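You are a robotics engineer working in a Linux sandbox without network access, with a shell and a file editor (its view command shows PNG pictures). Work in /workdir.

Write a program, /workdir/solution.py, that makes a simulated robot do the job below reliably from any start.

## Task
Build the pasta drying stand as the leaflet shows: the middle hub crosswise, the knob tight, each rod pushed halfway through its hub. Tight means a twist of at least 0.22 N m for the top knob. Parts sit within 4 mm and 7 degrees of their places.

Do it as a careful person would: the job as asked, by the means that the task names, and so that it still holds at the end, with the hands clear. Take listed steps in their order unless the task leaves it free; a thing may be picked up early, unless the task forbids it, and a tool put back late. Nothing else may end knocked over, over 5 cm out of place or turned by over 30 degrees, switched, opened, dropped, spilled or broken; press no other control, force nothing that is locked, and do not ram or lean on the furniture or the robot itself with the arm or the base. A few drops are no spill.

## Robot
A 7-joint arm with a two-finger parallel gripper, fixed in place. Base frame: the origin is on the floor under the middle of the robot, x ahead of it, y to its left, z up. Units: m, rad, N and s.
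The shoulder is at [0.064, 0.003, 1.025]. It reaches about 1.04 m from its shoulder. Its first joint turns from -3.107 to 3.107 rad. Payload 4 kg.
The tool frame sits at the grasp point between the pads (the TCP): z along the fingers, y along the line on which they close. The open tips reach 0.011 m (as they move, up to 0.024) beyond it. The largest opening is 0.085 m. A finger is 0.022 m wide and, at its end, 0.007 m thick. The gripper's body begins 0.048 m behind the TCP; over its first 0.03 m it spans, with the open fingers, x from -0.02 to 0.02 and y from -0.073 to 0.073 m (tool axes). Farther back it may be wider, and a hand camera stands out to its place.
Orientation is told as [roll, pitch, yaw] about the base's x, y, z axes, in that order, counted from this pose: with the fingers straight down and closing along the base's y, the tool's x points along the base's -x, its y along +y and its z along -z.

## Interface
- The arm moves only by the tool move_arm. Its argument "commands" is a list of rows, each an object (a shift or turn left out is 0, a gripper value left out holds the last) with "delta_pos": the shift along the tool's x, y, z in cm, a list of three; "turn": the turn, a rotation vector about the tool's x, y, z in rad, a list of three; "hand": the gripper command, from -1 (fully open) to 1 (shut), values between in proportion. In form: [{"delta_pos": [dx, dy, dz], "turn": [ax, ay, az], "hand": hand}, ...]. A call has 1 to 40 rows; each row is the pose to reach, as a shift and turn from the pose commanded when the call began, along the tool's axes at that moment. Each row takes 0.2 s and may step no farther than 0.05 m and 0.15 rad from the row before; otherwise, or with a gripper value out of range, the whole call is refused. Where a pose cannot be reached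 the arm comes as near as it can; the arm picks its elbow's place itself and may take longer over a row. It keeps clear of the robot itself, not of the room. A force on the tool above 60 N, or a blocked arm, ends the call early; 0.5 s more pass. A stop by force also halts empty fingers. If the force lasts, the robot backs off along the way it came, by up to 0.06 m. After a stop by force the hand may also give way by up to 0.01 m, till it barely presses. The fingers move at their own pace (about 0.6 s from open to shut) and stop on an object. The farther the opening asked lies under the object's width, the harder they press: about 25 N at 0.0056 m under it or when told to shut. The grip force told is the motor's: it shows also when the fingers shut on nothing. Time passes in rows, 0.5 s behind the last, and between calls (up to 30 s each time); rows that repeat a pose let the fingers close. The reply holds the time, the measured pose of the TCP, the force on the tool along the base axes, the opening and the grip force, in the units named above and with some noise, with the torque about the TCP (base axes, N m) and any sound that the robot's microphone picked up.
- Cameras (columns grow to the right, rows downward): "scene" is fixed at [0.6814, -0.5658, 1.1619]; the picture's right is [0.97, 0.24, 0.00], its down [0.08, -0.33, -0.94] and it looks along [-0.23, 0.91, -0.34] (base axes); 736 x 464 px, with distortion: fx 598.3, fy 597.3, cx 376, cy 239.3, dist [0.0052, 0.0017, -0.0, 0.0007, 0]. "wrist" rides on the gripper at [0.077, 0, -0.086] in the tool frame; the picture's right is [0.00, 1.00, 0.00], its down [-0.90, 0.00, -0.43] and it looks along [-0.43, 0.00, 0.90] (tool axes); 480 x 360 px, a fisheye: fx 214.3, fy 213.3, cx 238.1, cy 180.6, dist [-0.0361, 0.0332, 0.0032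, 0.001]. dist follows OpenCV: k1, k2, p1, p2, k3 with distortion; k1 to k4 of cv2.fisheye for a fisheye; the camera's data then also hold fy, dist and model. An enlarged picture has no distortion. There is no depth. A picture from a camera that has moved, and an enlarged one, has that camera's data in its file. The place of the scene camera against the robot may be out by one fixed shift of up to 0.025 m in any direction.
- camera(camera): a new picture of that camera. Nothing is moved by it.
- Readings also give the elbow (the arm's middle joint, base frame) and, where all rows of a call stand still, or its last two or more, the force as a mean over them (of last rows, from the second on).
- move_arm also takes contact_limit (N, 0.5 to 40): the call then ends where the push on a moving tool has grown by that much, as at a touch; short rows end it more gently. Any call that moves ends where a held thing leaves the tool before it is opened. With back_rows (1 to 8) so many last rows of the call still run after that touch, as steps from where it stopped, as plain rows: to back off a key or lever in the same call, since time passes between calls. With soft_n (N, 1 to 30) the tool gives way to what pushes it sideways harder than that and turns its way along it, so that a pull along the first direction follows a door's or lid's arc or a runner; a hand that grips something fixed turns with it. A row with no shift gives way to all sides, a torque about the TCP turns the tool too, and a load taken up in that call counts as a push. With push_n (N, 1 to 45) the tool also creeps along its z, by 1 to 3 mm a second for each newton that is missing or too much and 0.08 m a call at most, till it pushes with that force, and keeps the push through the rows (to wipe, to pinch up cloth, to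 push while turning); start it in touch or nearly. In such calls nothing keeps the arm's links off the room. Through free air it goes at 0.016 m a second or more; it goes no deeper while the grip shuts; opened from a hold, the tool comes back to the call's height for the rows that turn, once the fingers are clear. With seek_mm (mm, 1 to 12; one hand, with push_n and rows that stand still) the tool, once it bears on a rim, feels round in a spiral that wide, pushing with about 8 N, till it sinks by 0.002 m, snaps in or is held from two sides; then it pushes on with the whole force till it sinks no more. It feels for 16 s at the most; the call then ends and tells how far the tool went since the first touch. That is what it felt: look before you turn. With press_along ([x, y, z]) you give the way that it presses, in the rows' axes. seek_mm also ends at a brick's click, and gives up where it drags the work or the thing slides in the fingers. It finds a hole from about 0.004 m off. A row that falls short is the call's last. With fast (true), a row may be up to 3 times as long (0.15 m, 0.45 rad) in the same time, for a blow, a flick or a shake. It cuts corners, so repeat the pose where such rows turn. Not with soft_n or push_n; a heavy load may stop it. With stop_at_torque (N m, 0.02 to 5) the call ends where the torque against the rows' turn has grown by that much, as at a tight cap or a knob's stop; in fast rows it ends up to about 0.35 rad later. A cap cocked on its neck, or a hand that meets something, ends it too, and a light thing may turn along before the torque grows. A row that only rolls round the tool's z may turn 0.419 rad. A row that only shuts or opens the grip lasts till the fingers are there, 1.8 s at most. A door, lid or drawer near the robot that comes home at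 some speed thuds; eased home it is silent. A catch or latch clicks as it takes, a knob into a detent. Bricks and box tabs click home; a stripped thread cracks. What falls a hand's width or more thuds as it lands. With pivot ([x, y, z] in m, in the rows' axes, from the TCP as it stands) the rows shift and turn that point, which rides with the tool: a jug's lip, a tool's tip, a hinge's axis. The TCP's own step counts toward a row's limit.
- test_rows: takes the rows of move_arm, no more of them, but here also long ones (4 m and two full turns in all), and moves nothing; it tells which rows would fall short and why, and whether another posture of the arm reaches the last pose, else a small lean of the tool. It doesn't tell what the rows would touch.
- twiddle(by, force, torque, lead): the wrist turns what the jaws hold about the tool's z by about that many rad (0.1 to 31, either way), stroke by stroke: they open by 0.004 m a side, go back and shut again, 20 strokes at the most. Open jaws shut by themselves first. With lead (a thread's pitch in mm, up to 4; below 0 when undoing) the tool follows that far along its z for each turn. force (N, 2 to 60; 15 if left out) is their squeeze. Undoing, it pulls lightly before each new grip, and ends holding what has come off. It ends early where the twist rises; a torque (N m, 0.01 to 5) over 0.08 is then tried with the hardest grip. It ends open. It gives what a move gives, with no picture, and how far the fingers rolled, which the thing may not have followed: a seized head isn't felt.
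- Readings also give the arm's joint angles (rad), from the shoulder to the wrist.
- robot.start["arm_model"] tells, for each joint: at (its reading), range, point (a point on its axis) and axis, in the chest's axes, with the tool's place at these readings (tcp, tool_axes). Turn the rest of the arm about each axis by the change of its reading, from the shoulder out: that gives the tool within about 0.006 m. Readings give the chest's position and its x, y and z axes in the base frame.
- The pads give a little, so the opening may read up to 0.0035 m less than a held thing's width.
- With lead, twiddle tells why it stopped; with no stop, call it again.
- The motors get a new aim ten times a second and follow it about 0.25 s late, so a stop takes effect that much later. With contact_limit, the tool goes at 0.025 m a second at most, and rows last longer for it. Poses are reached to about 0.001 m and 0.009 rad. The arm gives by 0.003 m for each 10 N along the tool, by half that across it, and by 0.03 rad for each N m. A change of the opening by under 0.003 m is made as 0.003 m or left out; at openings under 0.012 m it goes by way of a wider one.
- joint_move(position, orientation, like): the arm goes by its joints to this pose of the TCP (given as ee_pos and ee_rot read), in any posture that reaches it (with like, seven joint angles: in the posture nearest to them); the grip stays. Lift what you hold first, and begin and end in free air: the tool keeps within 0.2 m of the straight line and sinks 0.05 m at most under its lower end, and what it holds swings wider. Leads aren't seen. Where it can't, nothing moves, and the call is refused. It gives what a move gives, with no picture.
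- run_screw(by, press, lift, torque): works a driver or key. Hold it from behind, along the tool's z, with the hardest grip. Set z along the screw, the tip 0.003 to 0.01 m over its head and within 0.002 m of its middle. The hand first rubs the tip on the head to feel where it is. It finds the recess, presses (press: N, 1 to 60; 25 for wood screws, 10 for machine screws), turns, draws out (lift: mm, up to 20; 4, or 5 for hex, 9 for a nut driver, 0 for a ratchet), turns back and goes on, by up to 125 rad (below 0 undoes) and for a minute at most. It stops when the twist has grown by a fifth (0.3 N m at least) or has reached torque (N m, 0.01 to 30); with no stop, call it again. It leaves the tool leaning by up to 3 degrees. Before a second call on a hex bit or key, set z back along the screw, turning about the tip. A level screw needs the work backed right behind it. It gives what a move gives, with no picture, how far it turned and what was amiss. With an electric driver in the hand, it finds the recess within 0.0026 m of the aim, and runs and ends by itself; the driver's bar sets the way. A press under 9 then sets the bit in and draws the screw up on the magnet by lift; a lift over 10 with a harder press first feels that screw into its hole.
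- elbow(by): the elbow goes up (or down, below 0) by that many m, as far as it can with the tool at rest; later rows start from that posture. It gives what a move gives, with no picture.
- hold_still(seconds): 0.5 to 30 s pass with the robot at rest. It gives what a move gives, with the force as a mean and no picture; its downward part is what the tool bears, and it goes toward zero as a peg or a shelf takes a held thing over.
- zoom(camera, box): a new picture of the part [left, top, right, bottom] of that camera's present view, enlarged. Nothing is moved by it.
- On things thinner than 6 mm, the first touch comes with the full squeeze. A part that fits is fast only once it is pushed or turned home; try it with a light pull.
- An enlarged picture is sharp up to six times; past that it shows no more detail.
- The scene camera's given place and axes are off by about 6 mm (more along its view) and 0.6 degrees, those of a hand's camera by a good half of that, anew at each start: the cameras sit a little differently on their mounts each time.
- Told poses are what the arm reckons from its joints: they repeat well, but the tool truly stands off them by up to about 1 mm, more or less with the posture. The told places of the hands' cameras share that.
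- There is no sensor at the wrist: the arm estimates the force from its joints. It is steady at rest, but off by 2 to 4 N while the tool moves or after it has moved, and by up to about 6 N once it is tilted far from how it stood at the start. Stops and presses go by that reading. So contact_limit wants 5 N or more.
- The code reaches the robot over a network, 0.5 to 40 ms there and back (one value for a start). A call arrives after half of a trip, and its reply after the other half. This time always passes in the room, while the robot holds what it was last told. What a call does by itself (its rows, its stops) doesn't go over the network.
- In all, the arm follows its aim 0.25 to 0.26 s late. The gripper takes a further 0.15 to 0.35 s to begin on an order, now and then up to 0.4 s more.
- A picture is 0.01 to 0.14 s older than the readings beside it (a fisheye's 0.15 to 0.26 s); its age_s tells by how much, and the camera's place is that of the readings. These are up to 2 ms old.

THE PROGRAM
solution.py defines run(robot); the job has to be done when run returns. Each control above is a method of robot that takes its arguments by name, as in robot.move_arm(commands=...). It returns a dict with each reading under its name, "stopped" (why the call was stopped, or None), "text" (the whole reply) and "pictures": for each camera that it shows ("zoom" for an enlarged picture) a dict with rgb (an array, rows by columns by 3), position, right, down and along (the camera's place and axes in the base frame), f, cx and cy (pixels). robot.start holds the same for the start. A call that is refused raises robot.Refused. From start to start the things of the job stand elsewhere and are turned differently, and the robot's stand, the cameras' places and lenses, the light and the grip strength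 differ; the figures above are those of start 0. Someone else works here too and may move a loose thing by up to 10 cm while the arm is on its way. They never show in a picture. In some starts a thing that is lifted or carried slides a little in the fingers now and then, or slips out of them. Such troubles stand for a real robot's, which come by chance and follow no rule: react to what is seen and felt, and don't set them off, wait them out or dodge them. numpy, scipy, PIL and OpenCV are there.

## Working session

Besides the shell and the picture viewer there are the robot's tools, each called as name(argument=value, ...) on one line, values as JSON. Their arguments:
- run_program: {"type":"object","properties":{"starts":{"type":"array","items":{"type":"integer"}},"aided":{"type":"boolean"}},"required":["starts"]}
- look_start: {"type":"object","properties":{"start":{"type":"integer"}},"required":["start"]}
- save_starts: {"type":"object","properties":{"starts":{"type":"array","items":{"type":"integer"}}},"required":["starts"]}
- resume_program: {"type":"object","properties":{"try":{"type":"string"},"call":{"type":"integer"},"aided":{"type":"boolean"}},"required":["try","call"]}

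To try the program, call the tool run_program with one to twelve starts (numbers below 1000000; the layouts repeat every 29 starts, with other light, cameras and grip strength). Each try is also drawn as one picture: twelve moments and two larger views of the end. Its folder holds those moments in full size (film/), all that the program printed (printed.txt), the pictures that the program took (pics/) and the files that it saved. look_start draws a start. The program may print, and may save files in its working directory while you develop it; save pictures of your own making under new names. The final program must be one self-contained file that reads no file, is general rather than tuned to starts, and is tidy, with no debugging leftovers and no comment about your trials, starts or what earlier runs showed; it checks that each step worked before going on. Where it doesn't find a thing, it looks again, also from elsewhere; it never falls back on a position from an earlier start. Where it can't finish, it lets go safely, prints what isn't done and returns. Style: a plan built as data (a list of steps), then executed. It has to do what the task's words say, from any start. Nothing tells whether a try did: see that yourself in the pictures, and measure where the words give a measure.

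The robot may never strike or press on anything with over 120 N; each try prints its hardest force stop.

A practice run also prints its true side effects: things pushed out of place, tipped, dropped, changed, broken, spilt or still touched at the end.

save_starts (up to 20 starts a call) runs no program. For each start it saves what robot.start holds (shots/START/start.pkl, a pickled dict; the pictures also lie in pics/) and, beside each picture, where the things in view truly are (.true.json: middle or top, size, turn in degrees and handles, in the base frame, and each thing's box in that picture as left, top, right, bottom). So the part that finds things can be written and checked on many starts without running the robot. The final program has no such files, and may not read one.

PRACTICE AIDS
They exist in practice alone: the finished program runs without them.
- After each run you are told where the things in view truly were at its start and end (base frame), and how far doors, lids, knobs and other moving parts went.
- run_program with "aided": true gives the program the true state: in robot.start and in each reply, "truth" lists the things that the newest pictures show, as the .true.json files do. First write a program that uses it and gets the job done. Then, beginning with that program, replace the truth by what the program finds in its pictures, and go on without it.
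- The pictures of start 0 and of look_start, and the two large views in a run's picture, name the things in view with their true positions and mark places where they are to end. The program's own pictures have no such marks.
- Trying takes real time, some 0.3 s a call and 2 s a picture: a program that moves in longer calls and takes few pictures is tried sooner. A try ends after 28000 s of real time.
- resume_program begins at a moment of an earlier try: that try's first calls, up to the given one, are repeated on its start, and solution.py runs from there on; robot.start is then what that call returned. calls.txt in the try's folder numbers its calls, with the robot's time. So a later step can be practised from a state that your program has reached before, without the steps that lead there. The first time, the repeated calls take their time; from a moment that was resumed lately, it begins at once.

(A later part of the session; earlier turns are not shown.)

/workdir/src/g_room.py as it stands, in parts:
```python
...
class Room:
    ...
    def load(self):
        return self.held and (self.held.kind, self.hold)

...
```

```bash
cd /workdir; grep -n "third collar" -A75 runs/041_start327/log.txt | head -75 | cut -c1-200
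```

```text
180: 300.8 #218  carry_out ===== put the third collar on the post (real 553)
181- 300.8 #218   fetch 
182- 300.8 #218    search 
183- 300.8 #218    go [354 604 822] [118   0 -10]
184- 313.3 #224    look_again 
185- 314.3 #226     fit v78 collar 0.97 [361.3 592.1 752.7] moved [ 0.9 -0.9  0.3] [ 0.  -0.  -0.3] err [ 0.3 -0.9 -0.3] tilt 90
186- 314.3 #226    go [355 603 823] [118   0 -10]
187- 316.5 #227    close_on collar [360 595 768] [118   0 -10] w 0.036 cost 1.15
188- 322.3 #230    set_down 
189- 322.3 #230     measure_hold 
190- 323.3 #232     hold v79 collar 0.92 [356.  601.5 807.9] moved [-0.2  0.9  1.3] [ 0.6  0.2 -0.1] err [ 0.  -0.5 -0.1] tilt 89
191- 323.3 #232     go [224 546 810] [-16   0 -11]
192- 336.9 #235     release 
193- 339.3 #237    search 
194- 351.6 #238    go [208 500 823] [253   0 -40]
195- 365.6 #244    look_again 
196- 366.6 #246     fit v80 collar 0.79 [222.7 546.3 765.1] moved [ 1.1  0.1 -0.6] [ 0. -0. -0.] err [ 0.7 -0.7  0.1] tilt 90
197- 366.6 #246    go [209 500 822] [253   0 -40]
198- 375.9 #248    close_on collar [219 534 780] [253   0 -40] w 0.026 cost 2.05
199- 381.7 #251   go [ 363  293 1067] [-29   0  50]
200- 400.2 #264    TROUBLE the hand did not get where it should
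201- 400.2 #264   fetch 
202- 400.2 #264   go [ 363  293 1067] [-29   0  50]
203- 401.0 #266    TROUBLE the hand did not get where it should
204- 401.0 #266   set_down 
205- 401.0 #266    measure_hold 
206- 402.0 #268    hold v81 collar 0.93 [328.3 366.6 982.1] moved [-0.1 -0.3  0.9] [ 0.1 -0.1 -0.1] err [-0.7 -0.4  0.1] tilt 25
207- 402.0 #268    go [237 600 813] [165   0  50]
208- 405.2 #270     TROUBLE the hand did not get where it should
209- 405.2 #270   fetch 
210- 405.2 #270   go [ 363  293 1066] [-29   0  50]
211- 407.7 #273    TROUBLE the hand did not get where it should
212- 407.7 #273  carry_out ===== draw the hand clear (real 691)
213- 407.7 #273   set_down 
214- 407.7 #273    measure_hold 
215- 408.7 #275    hold v82 collar 0.92 [ 334.3  359.  1039.4] moved [-0.   0.1 -0. ] [0.1 0.1 0. ] err [-0.7 -1.   0.4] tilt 23
216- 408.7 #275    go [237 600 813] [165   0  50]
217- 412.2 #276     TROUBLE the hand did not get where it should
218- 412.2 #276   set_down 
219- 412.2 #276    measure_hold 
220- 413.2 #278    hold v83 collar 0.92 [ 324.8  385.9 1015. ] moved [ 0.2 -0.1 -0.1] [-0.  -0.1 -0.2] err [-0.2 -1.1  1. ] tilt 20
221- 413.2 #278    go [237 600 813] [165   0  50]
222- 416.1 #279     TROUBLE the hand did not get where it should
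223- 416.1 #279   set_down 
224- 416.1 #279    measure_hold 
225- 417.1 #281    hold v84 collar 0.92 [ 324.8  385.9 1015. ] moved [-0.  0. -0.] [-0. -0. -0.] err [-0.2 -1.1  1. ] tilt 20
226- 417.1 #281    go [237 600 813] [165   0  50]
227- 420.0 #282     TROUBLE the hand did not get where it should
228- 420.0 #282   set_down 
229- 420.0 #282    measure_hold 
230- 421.0 #284    hold v85 collar 0.92 [ 324.8  385.9 1015. ] moved [-0.  0.  0.] [-0. -0. -0.] err [-0.2 -1.1  1. ] tilt 20
231- 421.0 #284    go [237 600 813] [165   0  50]
232- 423.9 #285     TROUBLE the hand did not get where it should
233- 423.9 #285  real 721.4874131679535
```

```bash
cd /workdir && tail -52 runs/041_start327/q.txt | cut -c1-330
```

```text
209 move_arm 2 [0.4263, 0.2514, 1.0462] [0.361, 0.141, -0.117, 1.77, -0.218, 0.953, 0.702] [-0.3, 0.1, -0.9] 0.04 []
210 move_arm 2 [0.4275, 0.2514, 1.046] [0.36, 0.143, -0.115, 1.766, -0.218, 0.955, 0.702] [-0.2, 0.9, -1.0] 0.04 []
211 move_arm 2 [0.4261, 0.2516, 1.0459] [0.361, 0.141, -0.117, 1.77, -0.218, 0.953, 0.702] [0.3, 0.8, -0.7] 0.04 []
212 move_arm 8 [0.4267, 0.2518, 1.0344] [0.36, 0.152, -0.119, 1.796, -0.222, 0.916, 0.709] [0.1, 1.3, -0.2] 0.04 []
213 move_arm 8 [0.4263, 0.2517, 1.0015] [0.356, 0.185, -0.126, 1.871, -0.236, 0.812, 0.735] [0.5, 0.0, -0.8] 0.04 []
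214 move_arm 1 [0.4266, 0.2517, 1.0017] [0.356, 0.185, -0.126, 1.869, -0.236, 0.812, 0.735] [0.4, -0.3, -1.0] 0.0545 []
215 move_arm 4 [0.4179, 0.235, 1.0539] [0.326, 0.099, -0.113, 1.792, -0.232, 0.979, 0.738] [-0.1, 0.6, -0.4] 0.0545 []
216 move_arm 5 [0.3765, 0.1626, 0.9882] [0.024, 0.005, 0.138, 2.391, -1.117, 0.78, 2.028] [-0.2, 0.9, -0.5] 0.0545 []
219 move_arm 2 [0.3763, 0.1629, 0.9882] [0.026, 0.005, 0.136, 2.391, -1.115, 0.78, 2.025] [-0.5, 1.2, -0.5] 0.0545 []
220 move_arm 6 [0.3051, 0.2807, 0.9334] [0.41, 0.11, -0.169, 2.335, -0.84, 0.438, 1.468] [0.3, 0.5, -0.8] 0.0545 []
221 move_arm 6 [0.2353, 0.3971, 0.8769] [1.018, 0.379, -0.044, 2.072, -0.281, 0.456, 0.747] [-0.1, -0.2, -0.6] 0.0545 []
222 move_arm 6 [0.2939, 0.5007, 0.8777] [1.138, 0.696, 0.047, 1.41, -0.079, 0.998, 0.759] [0.6, 0.4, -0.2] 0.0545 []
223 move_arm 6 [0.354, 0.6042, 0.8764] [1.192, 1.194, 0.082, 0.372, 0.066, 1.688, 0.911] [0.5, 0.1, -0.1] 0.0545 []
224 move_arm 3 [0.355, 0.604, 0.8237] [1.194, 1.211, 0.077, 0.501, 0.07, 1.541, 0.895] [-0.4, 0.3, -0.8] 0.0545 []
227 move_arm 2 [0.355, 0.6038, 0.8223] [1.194, 1.211, 0.077, 0.504, 0.07, 1.538, 0.895] [-0.9, 0.2, -0.1] 0.0545 []
228 move_arm 11 [0.3598, 0.5952, 0.7692] [1.185, 1.239, 0.072, 0.614, 0.073, 1.403, 0.883] [-0.3, 0.1, 1.9] 0.0545 []
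229 move_arm 1 [0.3599, 0.5948, 0.7687] [1.185, 1.243, 0.072, 0.609, 0.073, 1.407, 0.883] [0.9, 0.3, -0.4] 0.036 []
230 move_arm 4 [0.3549, 0.6033, 0.8226] [1.192, 1.218, 0.068, 0.487, 0.075, 1.553, 0.887] [0.1, 0.3, -0.6] 0.036 []
233 move_arm 11 [0.2901, 0.5751, 0.8163] [1.22, 1.1, 0.178, 0.784, -0.208, 1.452, -0.194] [0.0, 0.3, 0.3] 0.036 []
234 move_arm 11 [0.2239, 0.5466, 0.8104] [1.349, 0.874, 0.33, 1.344, -0.515, 1.044, -1.127] [-0.2, -0.6, -0.7] 0.036 []
235 move_arm 12 [0.2236, 0.5456, 0.7802] [1.351, 0.92, 0.333, 1.367, -0.552, 0.99, -1.1] [-0.7, 1.8, 0.3] 0.036 []
236 move_arm 1 [0.2236, 0.5456, 0.7802] [1.353, 0.92, 0.333, 1.367, -0.55, 0.99, -1.1] [-0.9, 1.8, 0.6] 0.0505 []
237 move_arm 4 [0.2343, 0.5427, 0.8345] [1.34, 0.843, 0.353, 1.326, -0.51, 1.1, -1.129] [-0.4, -0.4, -0.8] 0.0505 []
238 move_arm 1 [0.2339, 0.5425, 0.834] [1.342, 0.845, 0.353, 1.325, -0.51, 1.1, -1.129] [-0.2, -0.5, -1.0] 0.0445 []
239 elbow 0 [0.2339, 0.5428, 0.8343] [1.257, 0.831, 0.192, 1.319, -0.38, 1.063, -1.218] [0.2, 0.3, -0.1] 0.0445 ['out of reach, approached as far as the arm can: row 1']
240 move_arm 10 [0.2283, 0.5341, 0.8317] [1.178, 0.977, -0.01, 1.025, -0.141, 1.391, -0.487] [-0.8, -0.2, 0.1] 0.0445 []
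241 move_arm 10 [0.2231, 0.5259, 0.83] [1.29, 1.086, -0.105, 0.84, 0.185, 1.614, 0.211] [-0.8, 0.5, -0.5] 0.0445 []
242 move_arm 10 [0.2189, 0.5167, 0.8273] [1.419, 0.949, -0.178, 1.213, 0.572, 1.33, 0.749] [0.2, -0.1, -0.1] 0.0445 []
243 move_arm 10 [0.2124, 0.5085, 0.8254] [1.464, 0.728, -0.192, 1.833, 1.159, 0.77, 0.939] [1.6, -0.2, 0.3] 0.0445 []
244 move_arm 10 [0.2075, 0.4997, 0.8231] [0.949, 0.691, -0.459, 2.264, 2.66, 0.539, 0.588] [-0.3, 0.8, -1.1] 0.0445 []
247 elbow 0 [0.2079, 0.4995, 0.8228] [1.042, 0.663, -0.328, 2.267, 2.787, 0.504, 0.429] [0.6, -0.2, -0.5] 0.0445 ['out of reach, approached as far as the arm can: row 1']
248 move_arm 2 [0.2089, 0.5006, 0.8225] [1.014, 0.674, -0.365, 2.264, 2.754, 0.511, 0.475] [0.2, 0.4, -0.5] 0.0445 []
249 move_arm 11 [0.2188, 0.5333, 0.7801] [1.028, 0.82, -0.353, 2.157, 2.772, 0.553, 0.494] [-0.9, -0.2, -0.2] 0.0445 []
250 move_arm 1 [0.2188, 0.5338, 0.7813] [1.035, 0.813, -0.347, 2.152, 2.759, 0.538, 0.501] [0.2, 1.3, 1.7] 0.026 []
251 move_arm 4 [0.2193, 0.5338, 0.8259] [1.045, 0.682, -0.326, 2.145, 2.688, 0.403, 0.539] [-0.6, 0.1, -1.7] 0.026 []
252 move_arm 11 [0.2434, 0.4934, 0.865] [2.138, 0.885, 1.22, 1.852, 2.272, -0.696, -0.14] [-0.9, 1.4, -1.1] 0.026 []
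253 elbow 0 [0.2434, 0.4937, 0.865] [1.915, 0.668, 0.756, 1.845, 2.906, -0.494, -0.686] [-0.3, -0.1, -0.1] 0.026 ['out of reach, approached as far as the arm can: row 1']
255 move_arm 11 [0.2667, 0.4533, 0.9064] [1.847, 0.778, 1.063, 1.564, 2.599, -1.147, -1.084] [-0.3, 0.6, -0.5] 0.026 []
256 elbow 0 [0.2667, 0.4534, 0.9064] [1.559, 0.613, 0.501, 1.553, 3.018, -1.031, -1.44] [0.3, 0.7, -0.7] 0.026 ['out of reach, approached as far as the arm can: row 1']
258 move_arm 10 [0.291, 0.4127, 0.9462] [1.552, 0.531, 0.829, 1.651, 2.62, -1.129, -1.754] [0.9, 1.4, 0.5] 0.026 []
259 elbow 0 [0.2912, 0.4131, 0.9466] [1.312, 0.459, 0.443, 1.639, 2.829, -1.056, -1.943] [-1.7, -0.8, -1.1] 0.026 ['out of reach, approached as far as the arm can: row 1']
261 move_arm 10 [0.315, 0.3737, 0.9866] [1.47, 0.206, 0.665, 1.937, 2.789, -0.731, -2.609] [1.1, -0.6, -0.3] 0.026 []
262 elbow 0 [0.315, 0.3739, 0.9865] [1.47, 0.208, 0.663, 1.937, 2.789, -0.731, -2.608] [0.4, -0.2, -1.0] 0.026 ['out of reach, approached as far as the arm can: row 1']
264 move_arm 11 [0.3224, 0.3598, 0.9999] [1.768, 0.131, 0.894, 2.028, 2.998, -0.597, -3.079] [0.8, -0.1, 0.1] 0.026 ["out of reach, approached as far as the arm can: row 4 (row 4: the arm would meet the robot's body; short by 0.004 m and 0.052 rad)"]
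266 move_arm 9 [0.3225, 0.36, 0.9999] [1.766, 0.131, 0.892, 2.026, 2.995, -0.599, -3.075] [0.3, -0.6, -0.3] 0.026 ["out of reach, approached as far as the arm can: row 1 (row 1: the arm would meet the robot's body; short by 0.004 m and 0.087 rad)"]
270 move_arm 8 [0.3225, 0.3599, 0.9999] [1.766, 0.131, 0.892, 2.026, 2.995, -0.599, -3.075] [0.6, -0.4, -0.4] 0.026 ["out of reach, approached as far as the arm can: row 1 (row 1: the arm would meet the robot's body; short by 0.015 m and 0.105 rad)"]
272 move_arm 3 [0.323, 0.3598, 1.0547] [2.274, 0.098, 1.429, 1.906, 3.014, -0.787, -3.074] [-1.0, 1.0, -1.7] 0.026 []
273 move_arm 9 [0.327, 0.3527, 1.0568] [2.478, 0.23, 1.738, 1.943, 2.864, -0.77, -3.065] [-0.2, 0.9, -1.2] 0.026 ["out of reach, approached as far as the arm can: row 3 (row 3: the arm would meet the robot's body; short by 0.006 m and 0.105 rad)"]
276 move_arm 9 [0.3184, 0.3777, 1.0321] [2.311, 0.173, 1.52, 2.019, 2.756, -0.618, -2.786] [-1.0, 0.3, -1.2] 0.026 ["out of reach, approached as far as the arm can: row 3 (row 3: the arm would meet the robot's body; short by 0.008 m and 0.052 rad)"]
279 move_arm 5 [0.3186, 0.3776, 1.032] [2.311, 0.175, 1.52, 2.019, 2.756, -0.618, -2.786] [-0.5, 0.1, -1.2] 0.026 ["out of reach, approached as far as the arm can: row 1 (row 1: the arm would meet the robot's body; short by 0.037 m and 0.0 rad)"]
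282 move_arm 11 [0.3186, 0.3776, 1.032] [2.311, 0.175, 1.52, 2.019, 2.756, -0.618, -2.786] [-0.5, 0.0, -1.3] 0.026 ["out of reach, approached as far as the arm can: row 1 (row 1: the arm would meet the robot's body; short by 0.015 m and 0.105 rad)"]
285 move_arm 11 [0.3186, 0.3776, 1.032] [2.311, 0.175, 1.52, 2.019, 2.756, -0.618, -2.786] [-0.3, 0.1, -1.2] 0.026 ["out of reach, approached as far as the arm can: row 1 (row 1: the arm would meet the robot's body; short by 0.007 m and 0.105 rad)"]
```

```bash
cd /workdir && sed -n 250,287p runs/041_start327/calls.txt | cut -c1-250; head -3 runs/041_start327/calls.txt; cat dev/kin.py; python3 - <<'E'
import pickle
s=pickle.load(open('/workdir/shots/8/start.pkl','rb')); m=s['arm_model']; print({k:v for k,v in m.items()})
E
```

```text
250 380.4 s move_arm
251 381.7 s move_arm
252 384.8 s move_arm
253 386.9 s elbow
254 389.7 s move_arm
255 391.5 s elbow
256 394.1 s move_arm
257 395.6 s elbow
258 398.1 s move_arm
259 398.9 s elbow
260 400.2 s move_arm
261 401.0 s move_arm
262 402.0 s hold_still
263 402.0 s zoom
264 405.2 s move_arm
265 406.5 s move_arm
266 407.7 s move_arm
267 408.7 s hold_still
268 408.7 s zoom
269 412.2 s move_arm
270 413.2 s hold_still
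271 413.2 s zoom
272 416.1 s move_arm
273 417.1 s hold_still
274 417.1 s zoom
275 420.0 s move_arm
276 421.0 s hold_still
277 421.0 s zoom
278 423.9 s move_arm
1 1.3 s move_arm
2 8.9 s joint_move
3 9.9 s hold_still
class Kin:
    def __init__(s,start):
        m=start['arm_model']; s.q0=np.array(m['at']); s.lim=np.array(m['range']); s.pt=np.array(m['point'])+start['chest position']; s.ax=np.array(m['axis']); s.ax/=np.linalg.norm(s.ax,axis=1)[:,None]
        s.p0=np.array(m['tcp'])+start['chest position']; s.R0=np.array(m['tool_axes']).T
    def fk(s,q):
        R=np.eye(3); t=np.zeros(3); pts=[];axs=[]
        Rs=Rotation.from_rotvec(s.ax*(q-s.q0)[:,None]).as_matrix()
        for i in range(7):
            pts.append(R@s.pt[i]+t); axs.append(R@s.ax[i])
            Ri=Rs[i]; t=t+R@(s.pt[i]-Ri@s.pt[i]); R=R@Ri
        return frame(R@s.p0+t,R@s.R0),np.array(pts),np.array(axs)
    def ik(s,place,q,it=3,W=np.ones(7)):
        q=np.array(q,float)
        for k in range(it):
            F,pts,axs=s.fk(q); e=np.r_[place[:3,3]-F[:3,3],turn_of(place@inverse(F))]
            J=np.vstack([np.cross(axs,F[:3,3]-pts).T,axs.T])*W; dq=W*(J.T@np.linalg.solve(J@J.T+1e-5*np.eye(6),e))
            q+=dq*min(1,0.4/max(1e-9,np.abs(dq).max()))
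        return q
{'at': [-0.02723, 0.44855, -0.70232, 1.4029, 0.28903, 1.39399, 2.46475], 'range': [[-3.05433, 3.05433], [-2.19911, 2.19911], [-3.05433, 3.05433], [0.03491, 2.53073], [-3.05433, 3.05433], [-2.04204, 2.04204], [-3.05433, 3.05433]], 'point': [[0.06, 0.0, -0.1284], [0.0599, -0.0054, 0.0], [0.1509, -0.0142, 0.1896], [0.2385, -0.0117, 0.3809], [0.395, 0.1217, 0.3461], [0.4762, 0.1871, 0.3274], [0.4761, 0.1872, 0.16]], 'axis': [[0.0, 0.0, 1.0], [0.0272, 0.9996, 0.0], [-0.4336, 0.0118, -0.9011], [-0.5611, 0.7789, 0.2802], [-0.7677, -0.6163, 0.1758], [-0.6261, 0.7798, -0.0004], [-0.0003, 0.0002, 1.0]], 'slides': [False, False, False, False, False, False, False], 'tcp': [0.4762, 0.1872, 0.0179], 'tool_axes': [[-1.0, 0.0003, -0.0003], [0.0003, 1.0, -0.0002], [0.0003, -0.0002, -1.0]]}
```

```bash
cd /workdir && python3 - <<'E'
import glob,re,os
import numpy as np
# least joint 6 and largest joint 5 in all logged runs
for f in sorted(glob.glob('runs/0[34]*/q.txt')):
    Q=[]
    for l in open(f):
        m=re.findall(r'\[([-0-9., e]+)\]',l)
        if len(m)>1 and m[1].count(',')==6: Q.append([int(l.split()[0])]+[float(x) for x in m[1].split(',')])
    Q=np.array(Q)
    if len(Q)<30: continue
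    Q=Q[3:]
    if Q[:,6].min()<0.3 or np.abs(Q[:,5]).max()>2.2: print(f.split('/')[1],'min q6 %.2f at %d; max |q5| %.2f; max |q3| %.2f; max|q7| %.2f; n(q6<0.3) %d'%(Q[:,6].min(),Q[Q[:,6].argmin(),0],np.abs(Q[:,5]).max(),np.abs(Q[:,3]).max(),np.abs(Q[:,7]).max(),(Q[:,6]<0.3).sum()))
print(len(glob.glob('runs/0[34]*/q.txt')))
E
grep -n "=====\|TROUBLE\|set_down" runs/041_start1023/log.txt | cut -c1-120 | head -50
```

```text
030_start100 min q6 0.26 at 222; max |q5| 0.45; max |q3| 0.58; max|q7| 2.12; n(q6<0.3) 6
030_start118 min q6 0.20 at 466; max |q5| 0.95; max |q3| 0.81; max|q7| 2.82; n(q6<0.3) 10
030_start119 min q6 0.23 at 199; max |q5| 1.20; max |q3| 0.78; max|q7| 3.06; n(q6<0.3) 7
030_start124 min q6 0.12 at 404; max |q5| 1.14; max |q3| 1.41; max|q7| 3.06; n(q6<0.3) 17
030_start17 min q6 0.17 at 169; max |q5| 1.17; max |q3| 0.94; max|q7| 2.83; n(q6<0.3) 11
030_start18 min q6 0.18 at 381; max |q5| 1.47; max |q3| 0.66; max|q7| 2.98; n(q6<0.3) 12
030_start19 min q6 0.22 at 303; max |q5| 1.28; max |q3| 1.01; max|q7| 2.81; n(q6<0.3) 12
030_start21 min q6 0.27 at 215; max |q5| 1.27; max |q3| 1.17; max|q7| 2.97; n(q6<0.3) 1
030_start22 min q6 0.21 at 132; max |q5| 0.84; max |q3| 0.74; max|q7| 2.82; n(q6<0.3) 4
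030_start23 min q6 0.26 at 335; max |q5| 0.72; max |q3| 0.84; max|q7| 2.69; n(q6<0.3) 6
030_start24 min q6 0.29 at 123; max |q5| 1.35; max |q3| 0.56; max|q7| 2.24; n(q6<0.3) 2
030_start25 min q6 -0.07 at 406; max |q5| 1.13; max |q3| 1.07; max|q7| 3.06; n(q6<0.3) 19
031_start100 min q6 0.08 at 615; max |q5| 1.38; max |q3| 1.19; max|q7| 2.60; n(q6<0.3) 10
031_start21 min q6 0.09 at 548; max |q5| 1.53; max |q3| 1.67; max|q7| 2.96; n(q6<0.3) 16
031_start24 min q6 0.19 at 307; max |q5| 1.30; max |q3| 2.23; max|q7| 2.80; n(q6<0.3) 27
031_start26 min q6 0.18 at 546; max |q5| 1.05; max |q3| 0.81; max|q7| 2.98; n(q6<0.3) 4
031_start28 min q6 0.13 at 482; max |q5| 1.33; max |q3| 1.12; max|q7| 3.06; n(q6<0.3) 14
031_start39 min q6 0.18 at 541; max |q5| 1.57; max |q3| 0.89; max|q7| 2.97; n(q6<0.3) 14
031_start41 min q6 0.24 at 314; max |q5| 1.36; max |q3| 0.99; max|q7| 2.83; n(q6<0.3) 6
031_start47 min q6 0.20 at 406; max |q5| 1.39; max |q3| 1.01; max|q7| 2.96; n(q6<0.3) 23
032_start59 min q6 0.23 at 70; max |q5| 0.96; max |q3| 0.81; max|q7| 2.41; n(q6<0.3) 4
032_start61 min q6 0.28 at 214; max |q5| 1.09; max |q3| 0.63; max|q7| 2.46; n(q6<0.3) 6
032_start62 min q6 0.12 at 367; max |q5| 1.19; max |q3| 0.76; max|q7| 2.75; n(q6<0.3) 25
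032_start65 min q6 0.19 at 86; max |q5| 0.90; max |q3| 0.39; max|q7| 2.41; n(q6<0.3) 2
032_start67 min q6 0.25 at 231; max |q5| 0.55; max |q3| 0.68; max|q7| 2.28; n(q6<0.3) 4
032_start68 min q6 0.23 at 100; max |q5| 1.26; max |q3| 0.62; max|q7| 2.29; n(q6<0.3) 2
032_start71 min q6 -0.58 at 295; max |q5| 2.63; max |q3| 1.24; max|q7| 2.93; n(q6<0.3) 15
032_start85 min q6 0.24 at 343; max |q5| 1.37; max |q3| 2.65; max|q7| 2.36; n(q6<0.3) 1
033_start59 min q6 0.07 at 422; max |q5| 1.93; max |q3| 1.10; max|q7| 3.06; n(q6<0.3) 15
033_start61 min q6 0.12 at 199; max |q5| 0.80; max |q3| 0.63; max|q7| 2.35; n(q6<0.3) 2
033_start65 min q6 0.17 at 267; max |q5| 1.53; max |q3| 1.48; max|q7| 2.41; n(q6<0.3) 1
033_start67 min q6 0.24 at 383; max |q5| 1.12; max |q3| 0.64; max|q7| 2.44; n(q6<0.3) 2
033_start68 min q6 0.06 at 343; max |q5| 1.86; max |q3| 1.01; max|q7| 2.38; n(q6<0.3) 6
033_start85 min q6 0.23 at 610; max |q5| 1.04; max |q3| 1.21; max|q7| 2.51; n(q6<0.3) 3
034_start119 min q6 0.25 at 105; max |q5| 1.24; max |q3| 1.09; max|q7| 2.41; n(q6<0.3) 3
034_start14 min q6 0.10 at 300; max |q5| 1.63; max |q3| 2.57; max|q7| 2.49; n(q6<0.3) 4
034_start24 min q6 0.14 at 74; max |q5| 1.87; max |q3| 0.74; max|q7| 2.24; n(q6<0.3) 5
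034_start61 min q6 0.26 at 95; max |q5| 1.41; max |q3| 1.90; max|q7| 2.35; n(q6<0.3) 2
034_start85 min q6 0.25 at 101; max |q5| 1.28; max |q3| 0.72; max|q7| 2.47; n(q6<0.3) 2
035_start204 min q6 0.15 at 490; max |q5| 0.80; max |q3| 1.08; max|q7| 3.07; n(q6<0.3) 11
035_start206 min q6 0.12 at 95; max |q5| 1.04; max |q3| 1.03; max|q7| 3.06; n(q6<0.3) 10
035_start207 min q6 -0.09 at 157; max |q5| 1.74; max |q3| 0.67; max|q7| 2.76; n(q6<0.3) 27
035_start210 min q6 0.13 at 407; max |q5| 1.25; max |q3| 0.91; max|q7| 2.82; n(q6<0.3) 17
035_start211 min q6 0.13 at 441; max |q5| 1.22; max |q3| 1.99; max|q7| 2.87; n(q6<0.3) 13
035_start212 min q6 0.11 at 435; max |q5| 1.02; max |q3| 0.70; max|q7| 3.06; n(q6<0.3) 9
035_start213 min q6 0.18 at 524; max |q5| 1.55; max |q3| 0.63; max|q7| 2.96; n(q6<0.3) 6
035_start216 min q6 0.29 at 242; max |q5| 0.44; max |q3| 0.58; max|q7| 2.60; n(q6<0.3) 6
035_start223 min q6 0.17 at 634; max |q5| 1.31; max |q3| 0.83; max|q7| 3.06; n(q6<0.3) 11
035_start227 min q6 0.20 at 420; max |q5| 1.55; max |q3| 0.85; max|q7| 2.80; n(q6<0.3) 34
035_start230 min q6 0.11 at 576; max |q5| 0.85; max |q3| 1.94; max|q7| 2.78; n(q6<0.3) 15
035_start231 min q6 0.17 at 551; max |q5| 0.94; max |q3| 1.07; max|q7| 3.06; n(q6<0.3) 12
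036_start207 min q6 -0.08 at 174; max |q5| 1.75; max |q3| 0.67; max|q7| 2.75; n(q6<0.3) 37
036_start216 min q6 0.28 at 248; max |q5| 0.97; max |q3| 0.61; max|q7| 2.76; n(q6<0.3) 4
036_start236 min q6 -0.09 at 184; max |q5| 1.81; max |q3| 0.67; max|q7| 2.76; n(q6<0.3) 31
036_start245 min q6 0.20 at 673; max |q5| 0.84; max |q3| 0.52; max|q7| 2.62; n(q6<0.3) 6
036_start265 min q6 -0.02 at 176; max |q5| 2.11; max |q3| 1.12; max|q7| 2.75; n(q6<0.3) 30
036_start274 min q6 0.28 at 99; max |q5| 0.79; max |q3| 0.62; max|q7| 2.62; n(q6<0.3) 4
036_start294 min q6 0.13 at 187; max |q5| 1.12; max |q3| 0.62; max|q7| 2.74; n(q6<0.3) 32
036_start303 min q6 0.28 at 520; max |q5| 0.76; max |q3| 0.69; max|q7| 2.76; n(q6<0.3) 5
039_start1030 min q6 0.13 at 63; max |q5| 1.49; max |q3| 0.62; max|q7| 2.94; n(q6<0.3) 28
039_start1032 min q6 -0.03 at 87; max |q5| 1.25; max |q3| 0.95; max|q7| 2.82; n(q6<0.3) 16
039_start210 min q6 0.21 at 401; max |q5| 1.25; max |q3| 0.83; max|q7| 2.83; n(q6<0.3) 19
039_start213 min q6 0.17 at 495; max |q5| 1.53; max |q3| 0.70; max|q7| 2.97; n(q6<0.3) 6
039_start230 min q6 0.15 at 563; max |q5| 0.95; max |q3| 1.96; max|q7| 2.77; n(q6<0.3) 14
039_start310 min q6 0.24 at 646; max |q5| 1.31; max |q3| 1.15; max|q7| 3.06; n(q6<0.3) 11
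039_start311 min q6 0.17 at 207; max |q5| 1.45; max |q3| 1.56; max|q7| 2.96; n(q6<0.3) 7
039_start312 min q6 0.12 at 612; max |q5| 1.13; max |q3| 1.12; max|q7| 3.06; n(q6<0.3) 14
039_start313 min q6 0.26 at 102; max |q5| 0.65; max |q3| 0.81; max|q7| 2.84; n(q6<0.3) 9
039_start314 min q6 0.20 at 326; max |q5| 1.25; max |q3| 0.77; max|q7| 2.81; n(q6<0.3) 23
039_start315 min q6 -0.12 at 439; max |q5| 1.36; max |q3| 1.06; max|q7| 3.06; n(q6<0.3) 17
039_start316 min q6 0.16 at 523; max |q5| 1.06; max |q3| 1.15; max|q7| 3.06; n(q6<0.3) 14
041_start1023 min q6 0.02 at 685; max |q5| 1.12; max |q3| 1.94; max|q7| 3.06; n(q6<0.3) 25
041_start1045 min q6 0.17 at 92; max |q5| 0.88; max |q3| 1.09; max|q7| 3.06; n(q6<0.3) 12
041_start317 min q6 0.11 at 539; max |q5| 0.86; max |q3| 0.81; max|q7| 2.94; n(q6<0.3) 8
041_start318 min q6 0.18 at 505; max |q5| 0.85; max |q3| 0.74; max|q7| 2.85; n(q6<0.3) 9
041_start319 min q6 0.24 at 210; max |q5| 0.98; max |q3| 0.82; max|q7| 2.82; n(q6<0.3) 5
041_start320 min q6 0.16 at 503; max |q5| 1.03; max |q3| 1.08; max|q7| 3.06; n(q6<0.3) 15
041_start321 min q6 0.19 at 449; max |q5| 1.04; max |q3| 0.79; max|q7| 2.81; n(q6<0.3) 11
041_start322 min q6 0.13 at 95; max |q5| 1.00; max |q3| 1.03; max|q7| 3.06; n(q6<0.3) 12
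041_start327 min q6 -1.15 at 255; max |q5| 3.02; max |q3| 1.93; max|q7| 3.08; n(q6<0.3) 19
041_start341 min q6 0.23 at 93; max |q5| 1.11; max |q3| 0.81; max|q7| 3.07; n(q6<0.3) 4
041_start349 min q6 0.18 at 88; max |q5| 0.99; max |q3| 1.06; max|q7| 3.06; n(q6<0.3) 8
041_start356 min q6 0.03 at 525; max |q5| 2.85; max |q3| 1.91; max|q7| 3.06; n(q6<0.3) 19
84
1:   0.0 #0  carry_out ===== find the foot and the parts (real 0)
231: 302.1 #247  carry_out ===== put the first collar on the post (real 715)
249: 345.5 #278  carry_out ===== put the lowest hub on the post (real 749)
267: 389.7 #310  carry_out ===== put the second collar on the post (real 804)
284: 430.7 #340  carry_out ===== put the middle hub on the post, crosswise (real 842)
301: 481.4 #374  carry_out ===== put the third collar on the post (real 905)
309: 507.2 #388    set_down 
320: 558.4 #405    set_down 
340: 612.3 #440  carry_out ===== put the top hub on the post (real 1120)
357: 660.4 #472  carry_out ===== screw the knob on, tight (real 1176)
382: 918.3 #528  carry_out ===== push the first rod of the lowest hub halfway through (real 1536)
566:1011.1 #587  carry_out ===== push the second rod of the lowest hub halfway through (real 1708)
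749:1098.0 #645  carry_out ===== push the first rod of the middle hub halfway through (real 1873)
837:1127.7 #666    TROUBLE the rod has slid too far in the fingers
840:1127.7 #666     set_down 
1101:1271.1 #738  carry_out ===== push the second rod of the middle hub halfway through (real 2124)
1189:1310.5 #764    TROUBLE the rod has slid too far in the fingers
1192:1310.5 #764     set_down 
1453:1442.1 #833  carry_out ===== push the first rod of the top hub halfway through (real 2338)
1540:1469.3 #853    TROUBLE the rod has slid too far in the fingers
1543:1469.3 #853     set_down 
1802:1589.9 #921  carry_out ===== push the second rod of the top hub halfway through (real 2538)
1988:1680.7 #981  carry_out ===== see that the first rod of the lowest hub has stayed put (real 2660)
1992:1685.5 #985  carry_out ===== see that the second rod of the lowest hub has stayed put (real 2664)
1996:1688.8 #988  carry_out ===== see that the first rod of the middle hub has stayed put (real 2668)
2000:1693.4 #992  carry_out ===== see that the second rod of the middle hub has stayed put (real 2672)
2003:1693.4 #993  carry_out ===== see that the first rod of the top hub has stayed put (real 2674)
2007:1698.9 #997  carry_out ===== see that the second rod of the top hub has stayed put (real 2678)
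2011:1702.3 #1000  carry_out ===== draw the hand clear (real 2682)
```

```bash
cd /workdir && ls && wc -l src/*.py && cat build.sh && md5sum solution.py tmp/solution_run40.py
```

```text
__pycache__
build.sh
dev
exp
pics
runs
shots
solution.py
src
start0
tmp
   18 src/a_head.py
   92 src/b_geom.py
  182 src/c_shapes.py
  125 src/d_arm.py
  199 src/e_vision.py
  216 src/f_find.py
  293 src/g_room.py
  304 src/h_scout.py
  213 src/i_hand.py
  406 src/j_job.py
 2048 total
#!/bin/bash
# ./build.sh [dev] [extra python]
cd /workdir; cat src/[a-z]_*.py > solution.py
if [ "$1" = dev ]; then
  echo "_TRACED = 'find_stand_again scan search calibrate look_again measure_end find_in_hole measure_hold measure_rod_hold calibrate_scene scan_rack scan_strays measure_stand set_down is_seated turn_knob find_on_post start_rod stroke push_rod is_centred release fetch'.split()" >> solution.py
  cat dev/trace.py >> solution.py; echo "$2" >> solution.py
fi
python3 -m py_compile solution.py && wc -l solution.py
e102007c92e31fb72d0a87d46885eda0  solution.py
04863eede8a0c047af00ae6fe63c4bf6  tmp/solution_run40.py
```

```bash
cd /workdir && cat src/a_head.py src/b_geom.py src/d_arm.py
```

```text
"""Builds the pasta drying stand as its leaflet shows.

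PLAN lists the steps, and Job carries them out. Every thing is found by fitting its outline to
the hand camera's pictures; the scene camera adds a side view of a held rod. Every step is
checked before the next one begins.

A tool pose is [x, y, z, heading, roll, lean]: the hand's camera side faces the heading, and a
positive lean tips the fingers that way. Frames are 4 x 4 matrices. Units: m, rad, N.
"""
import contextlib
import itertools
from collections import namedtuple
from functools import partial

import cv2
import numpy as np
from scipy.spatial.transform import Rotation


# ---------------------------------------------------------------- geometry

X, Y, Z = np.eye(3)
QUARTER = np.pi / 2
FINGERS_DOWN = np.diag([1.0, -1.0, -1.0])
READING_ZERO = np.diag([-1.0, 1.0, -1.0])


def frame(position=(0, 0, 0), turn=(0, 0, 0)):
    """The frame at a position; turn is a rotation vector or a matrix."""
    result = np.eye(4)
    result[:3, :3] = turn if np.ndim(turn) == 2 else Rotation.from_rotvec(turn).as_matrix()
    result[:3, 3] = position
    return result


def inverse(place):
    return frame(-place[:3, :3].T @ place[:3, 3], place[:3, :3].T)


def placed(place, points):
    return np.asarray(points) @ place[:3, :3].T + place[:3, 3]


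def nudged(place, change, axes):
    """A place, shifted along the axes and turned about them at its own origin."""
    turn = Rotation.from_rotvec(axes @ change[3:]).as_matrix()
    return frame(place[:3, 3] + axes @ change[:3], turn @ place[:3, :3])


def turn_of(place):
    return Rotation.from_matrix(place[:3, :3]).as_rotvec()


def norm(vectors):
    return np.linalg.norm(vectors, axis=-1)


def unit(vectors):
    return vectors / np.maximum(norm(vectors), 1e-12)[..., None]


def wrap(angle, period=2 * np.pi):
    return (angle + period / 2) % period - period / 2


def toward(heading):
    return np.array([np.cos(heading), np.sin(heading), 0.0])


def heading_of(vector):
    return np.arctan2(vector[1], vector[0])


def rod_frame(position, ahead):
    """The frame whose z points ahead and whose y is level."""
    return frame(position, heading_of(ahead) * Z) @ frame(turn=np.arccos(unit(ahead)[2]) * Y)


def tool_frame(poses):
    """The frame of one tool pose, or the frames of many."""
    poses = np.asarray(poses, float)
    frames = np.tile(np.eye(4), poses.shape[:-1] + (1, 1))
    turns = Rotation.from_euler("ZXY", poses[..., 3:] * [1, 1, -1])
    frames[..., :3, :3] = turns.as_matrix() @ FINGERS_DOWN
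    frames[..., :3, 3] = poses[..., :3]
    return frames


def tool_pose(place):
    angles = Rotation.from_matrix(place[:3, :3] @ FINGERS_DOWN).as_euler("ZXY")
    return np.r_[place[:3, 3], angles * [1, 1, -1]]


def shifted(pose, shift):
    return pose + np.r_[shift, 0, 0, 0]


def backed(pose, distance):
    """The pose, drawn back along its fingers."""
    return shifted(pose, -distance * tool_frame(pose)[:3, 2])


def along_path(poses, step, turn=0.12):
    """Poses along straight legs, no farther apart than step (m) and turn (rad)."""
    result = [poses[0]]
    for begin, end in zip(poses, poses[1:]):
        count = max(norm(end[:3] - begin[:3]) / step, np.abs(end[3:] - begin[3:]).sum() / turn)
        result.extend(np.linspace(begin, end, int(count) + 2)[1:])
    return np.array(result)


# ---------------------------------------------------------------- the arm

class Arm:
    """Moves the tool along poses and keeps the newest readings."""

    def __init__(self, robot):
        self.robot = robot
        start, model = robot.start, robot.start["arm_model"]
        points = np.array(model["point"]) + start["chest position"]
        self.shoulder = np.r_[points[0, :2], points[1, 2]]
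        self.upper, self.fore = norm(points[3] - points[1]), norm(points[5] - points[3])
        self.hand = norm(np.add(model["tcp"], start["chest position"]) - points[5])
        self.barred = []                    # poses that the arm has failed to reach
        self.read(start)

    def read(self, reply):
        turn = Rotation.from_euler("xyz", reply["ee_rot"]).as_matrix() @ READING_ZERO
        self.place = frame(reply["ee_pos"], turn)
        self.width = reply["grip_width"]
        self.joints = np.array(reply["joint angles"])
        self.drift = abs(self.joints[2])
        self.pose = tool_pose(self.place)
        wound = self.azimuth(self.pose) + self.joints[6]
        self.pose[3] = wound + wrap(self.pose[3] - wound)
        self.stopped, self.at_rest = reply["stopped"], False
        return reply

    def azimuth(self, position):
        return heading_of(position[:2] - self.shoulder[:2])

    def unwound(self, pose):
        """The same pose, its heading within half a turn of the way that the arm points."""
        azimuth = self.azimuth(pose)
        return np.r_[pose[:3], azimuth + wrap(pose[3] - azimuth), pose[4:]]

    def posture(self, frames):
        """Joint angles, elbows and wrists for tool frames, with the elbow on top."""
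        wrist = frames[:, :3, 3] - self.hand * frames[:, :3, 2]
        span = wrist - self.shoulder
        azimuth = np.arctan2(span[:, 1], span[:, 0])
        cosine = (norm(span) ** 2 - self.upper ** 2 - self.fore ** 2) / (2 * self.upper * self.fore)
        bend = np.arccos(np.clip(cosine, -1, 1))
        rise = np.arctan2(norm(span[:, :2]), span[:, 2]) - np.arctan2(
            self.fore * np.sin(bend), self.upper + self.fore * np.cos(bend))
        forearm = Rotation.from_euler("ZY", np.c_[azimuth, rise + bend]).as_matrix()
        rest = forearm.transpose(0, 2, 1) @ frames[:, :3, :3]
        joints = np.c_[azimuth, rise, 0 * rise, bend, -np.arctan2(rest[:, 1, 2], rest[:, 0, 2]),
                       np.arccos(np.clip(rest[:, 2, 2], -1, 1)),
                       wrap(np.pi - np.arctan2(rest[:, 2, 1], -rest[:, 2, 0]))]
        elbow = self.shoulder + self.upper * Rotation.from_euler("ZY", joints[:, :2]).apply(Z)
        return joints, elbow, wrist

    def ease(self, poses):
        """How far (rad) the joints stay inside their comfortable ranges; below 0 is outside."""
        poses = np.atleast_2d(poses)
        joints, _, wrist = self.posture(tool_frame(poses))
        from_barred = [norm((poses - pose) * np.repeat([30, 3], 3)) - 1 for pose in self.barred]
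        return np.min([joints[:, 3] - 0.2, 2.45 - joints[:, 3], 2 * (joints[:, 5] - 0.18),
                       1.97 - joints[:, 5], 2.5 - np.abs(joints[:, 6]),
                       4 * (norm((wrist - self.shoulder)[:, :2]) - 0.1),
                       heading_of(MAST) - 0.45 - joints[:, 0], *from_barred], axis=0)

    def rows(self, frames, **options):
        """Passes through tool frames; tells whether the arm got through without a stop."""
        for first in range(0, len(frames), 40):
            origin = inverse(self.place if first == 0 else frames[first - 1])
            steps = [origin @ place for place in frames[first:first + 40]]
            commands = [{"delta_pos": (100 * step[:3, 3]).tolist(), "turn": turn_of(step).tolist()}
                        for step in steps]
            self.read(self.robot.move_arm(commands=commands, **options))
            if self.stopped:
                return False
        return True

    def follow(self, poses, step=0.04, **options):
        """Goes along straight legs from here, slowing down at the end."""
        path = along_path([self.pose, *poses], step)
        path = np.r_[path[1:-1], [0.4 * path[-2] + 0.6 * path[-1], path[-1]]]
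        return self.rows(tool_frame(path), **options)

    def shift(self, vector, step=0.04, **options):
        return self.follow([shifted(self.pose, vector)], step, **options)

    def aim(self, point, target):
        """Shifts the tool till a point that rides with it lies on a target."""
        for gain in (1, 0.7, 0.7, 0.5):
            miss = target - placed(self.place, point)
            if norm(miss) > 0.0004:
                self.shift(gain * miss)

    def unwind(self):
        """Rolls the tool about its fingers till its heading is the way that the arm points."""
        wound = self.pose[3] - self.azimuth(self.pose)
        self.rows([self.place @ frame(turn=share * wound * Z) for share in np.linspace(0, 1, 30)])

    def effort(self, pose):
        """A measure of how far away a pose is."""
        return 2 * norm(pose[:3] - self.pose[:3]) + 0.15 * np.abs(pose[3:] - self.pose[3:]).sum()

    def pose_of(self, place):
        return self.unwound(tool_pose(place))

    def open_to(self, width):
        """Sets the opening; 0 shuts the fingers with their full force."""
        hand = float(np.clip(1 - 2 * width / 0.085, -1, 1))
        self.read(self.robot.move_arm(commands=[{"hand": hand}]))

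    def rest(self):
        if not self.at_rest:
            self.read(self.robot.hold_still(seconds=0.5))
            self.at_rest = True

    def swing(self, pose):
        """Goes by the joints to a pose, with the elbow on top; tells whether there is a way."""
        place = tool_frame(pose)
        angles = Rotation.from_matrix(place[:3, :3] @ READING_ZERO).as_euler("xyz")
        like = self.posture(place[None])[0][0]
        try:
            self.read(self.robot.joint_move(position=pose[:3].tolist(),
                                            orientation=angles.tolist(), like=like.tolist()))
        except self.robot.Refused:
            return False
        return True
```

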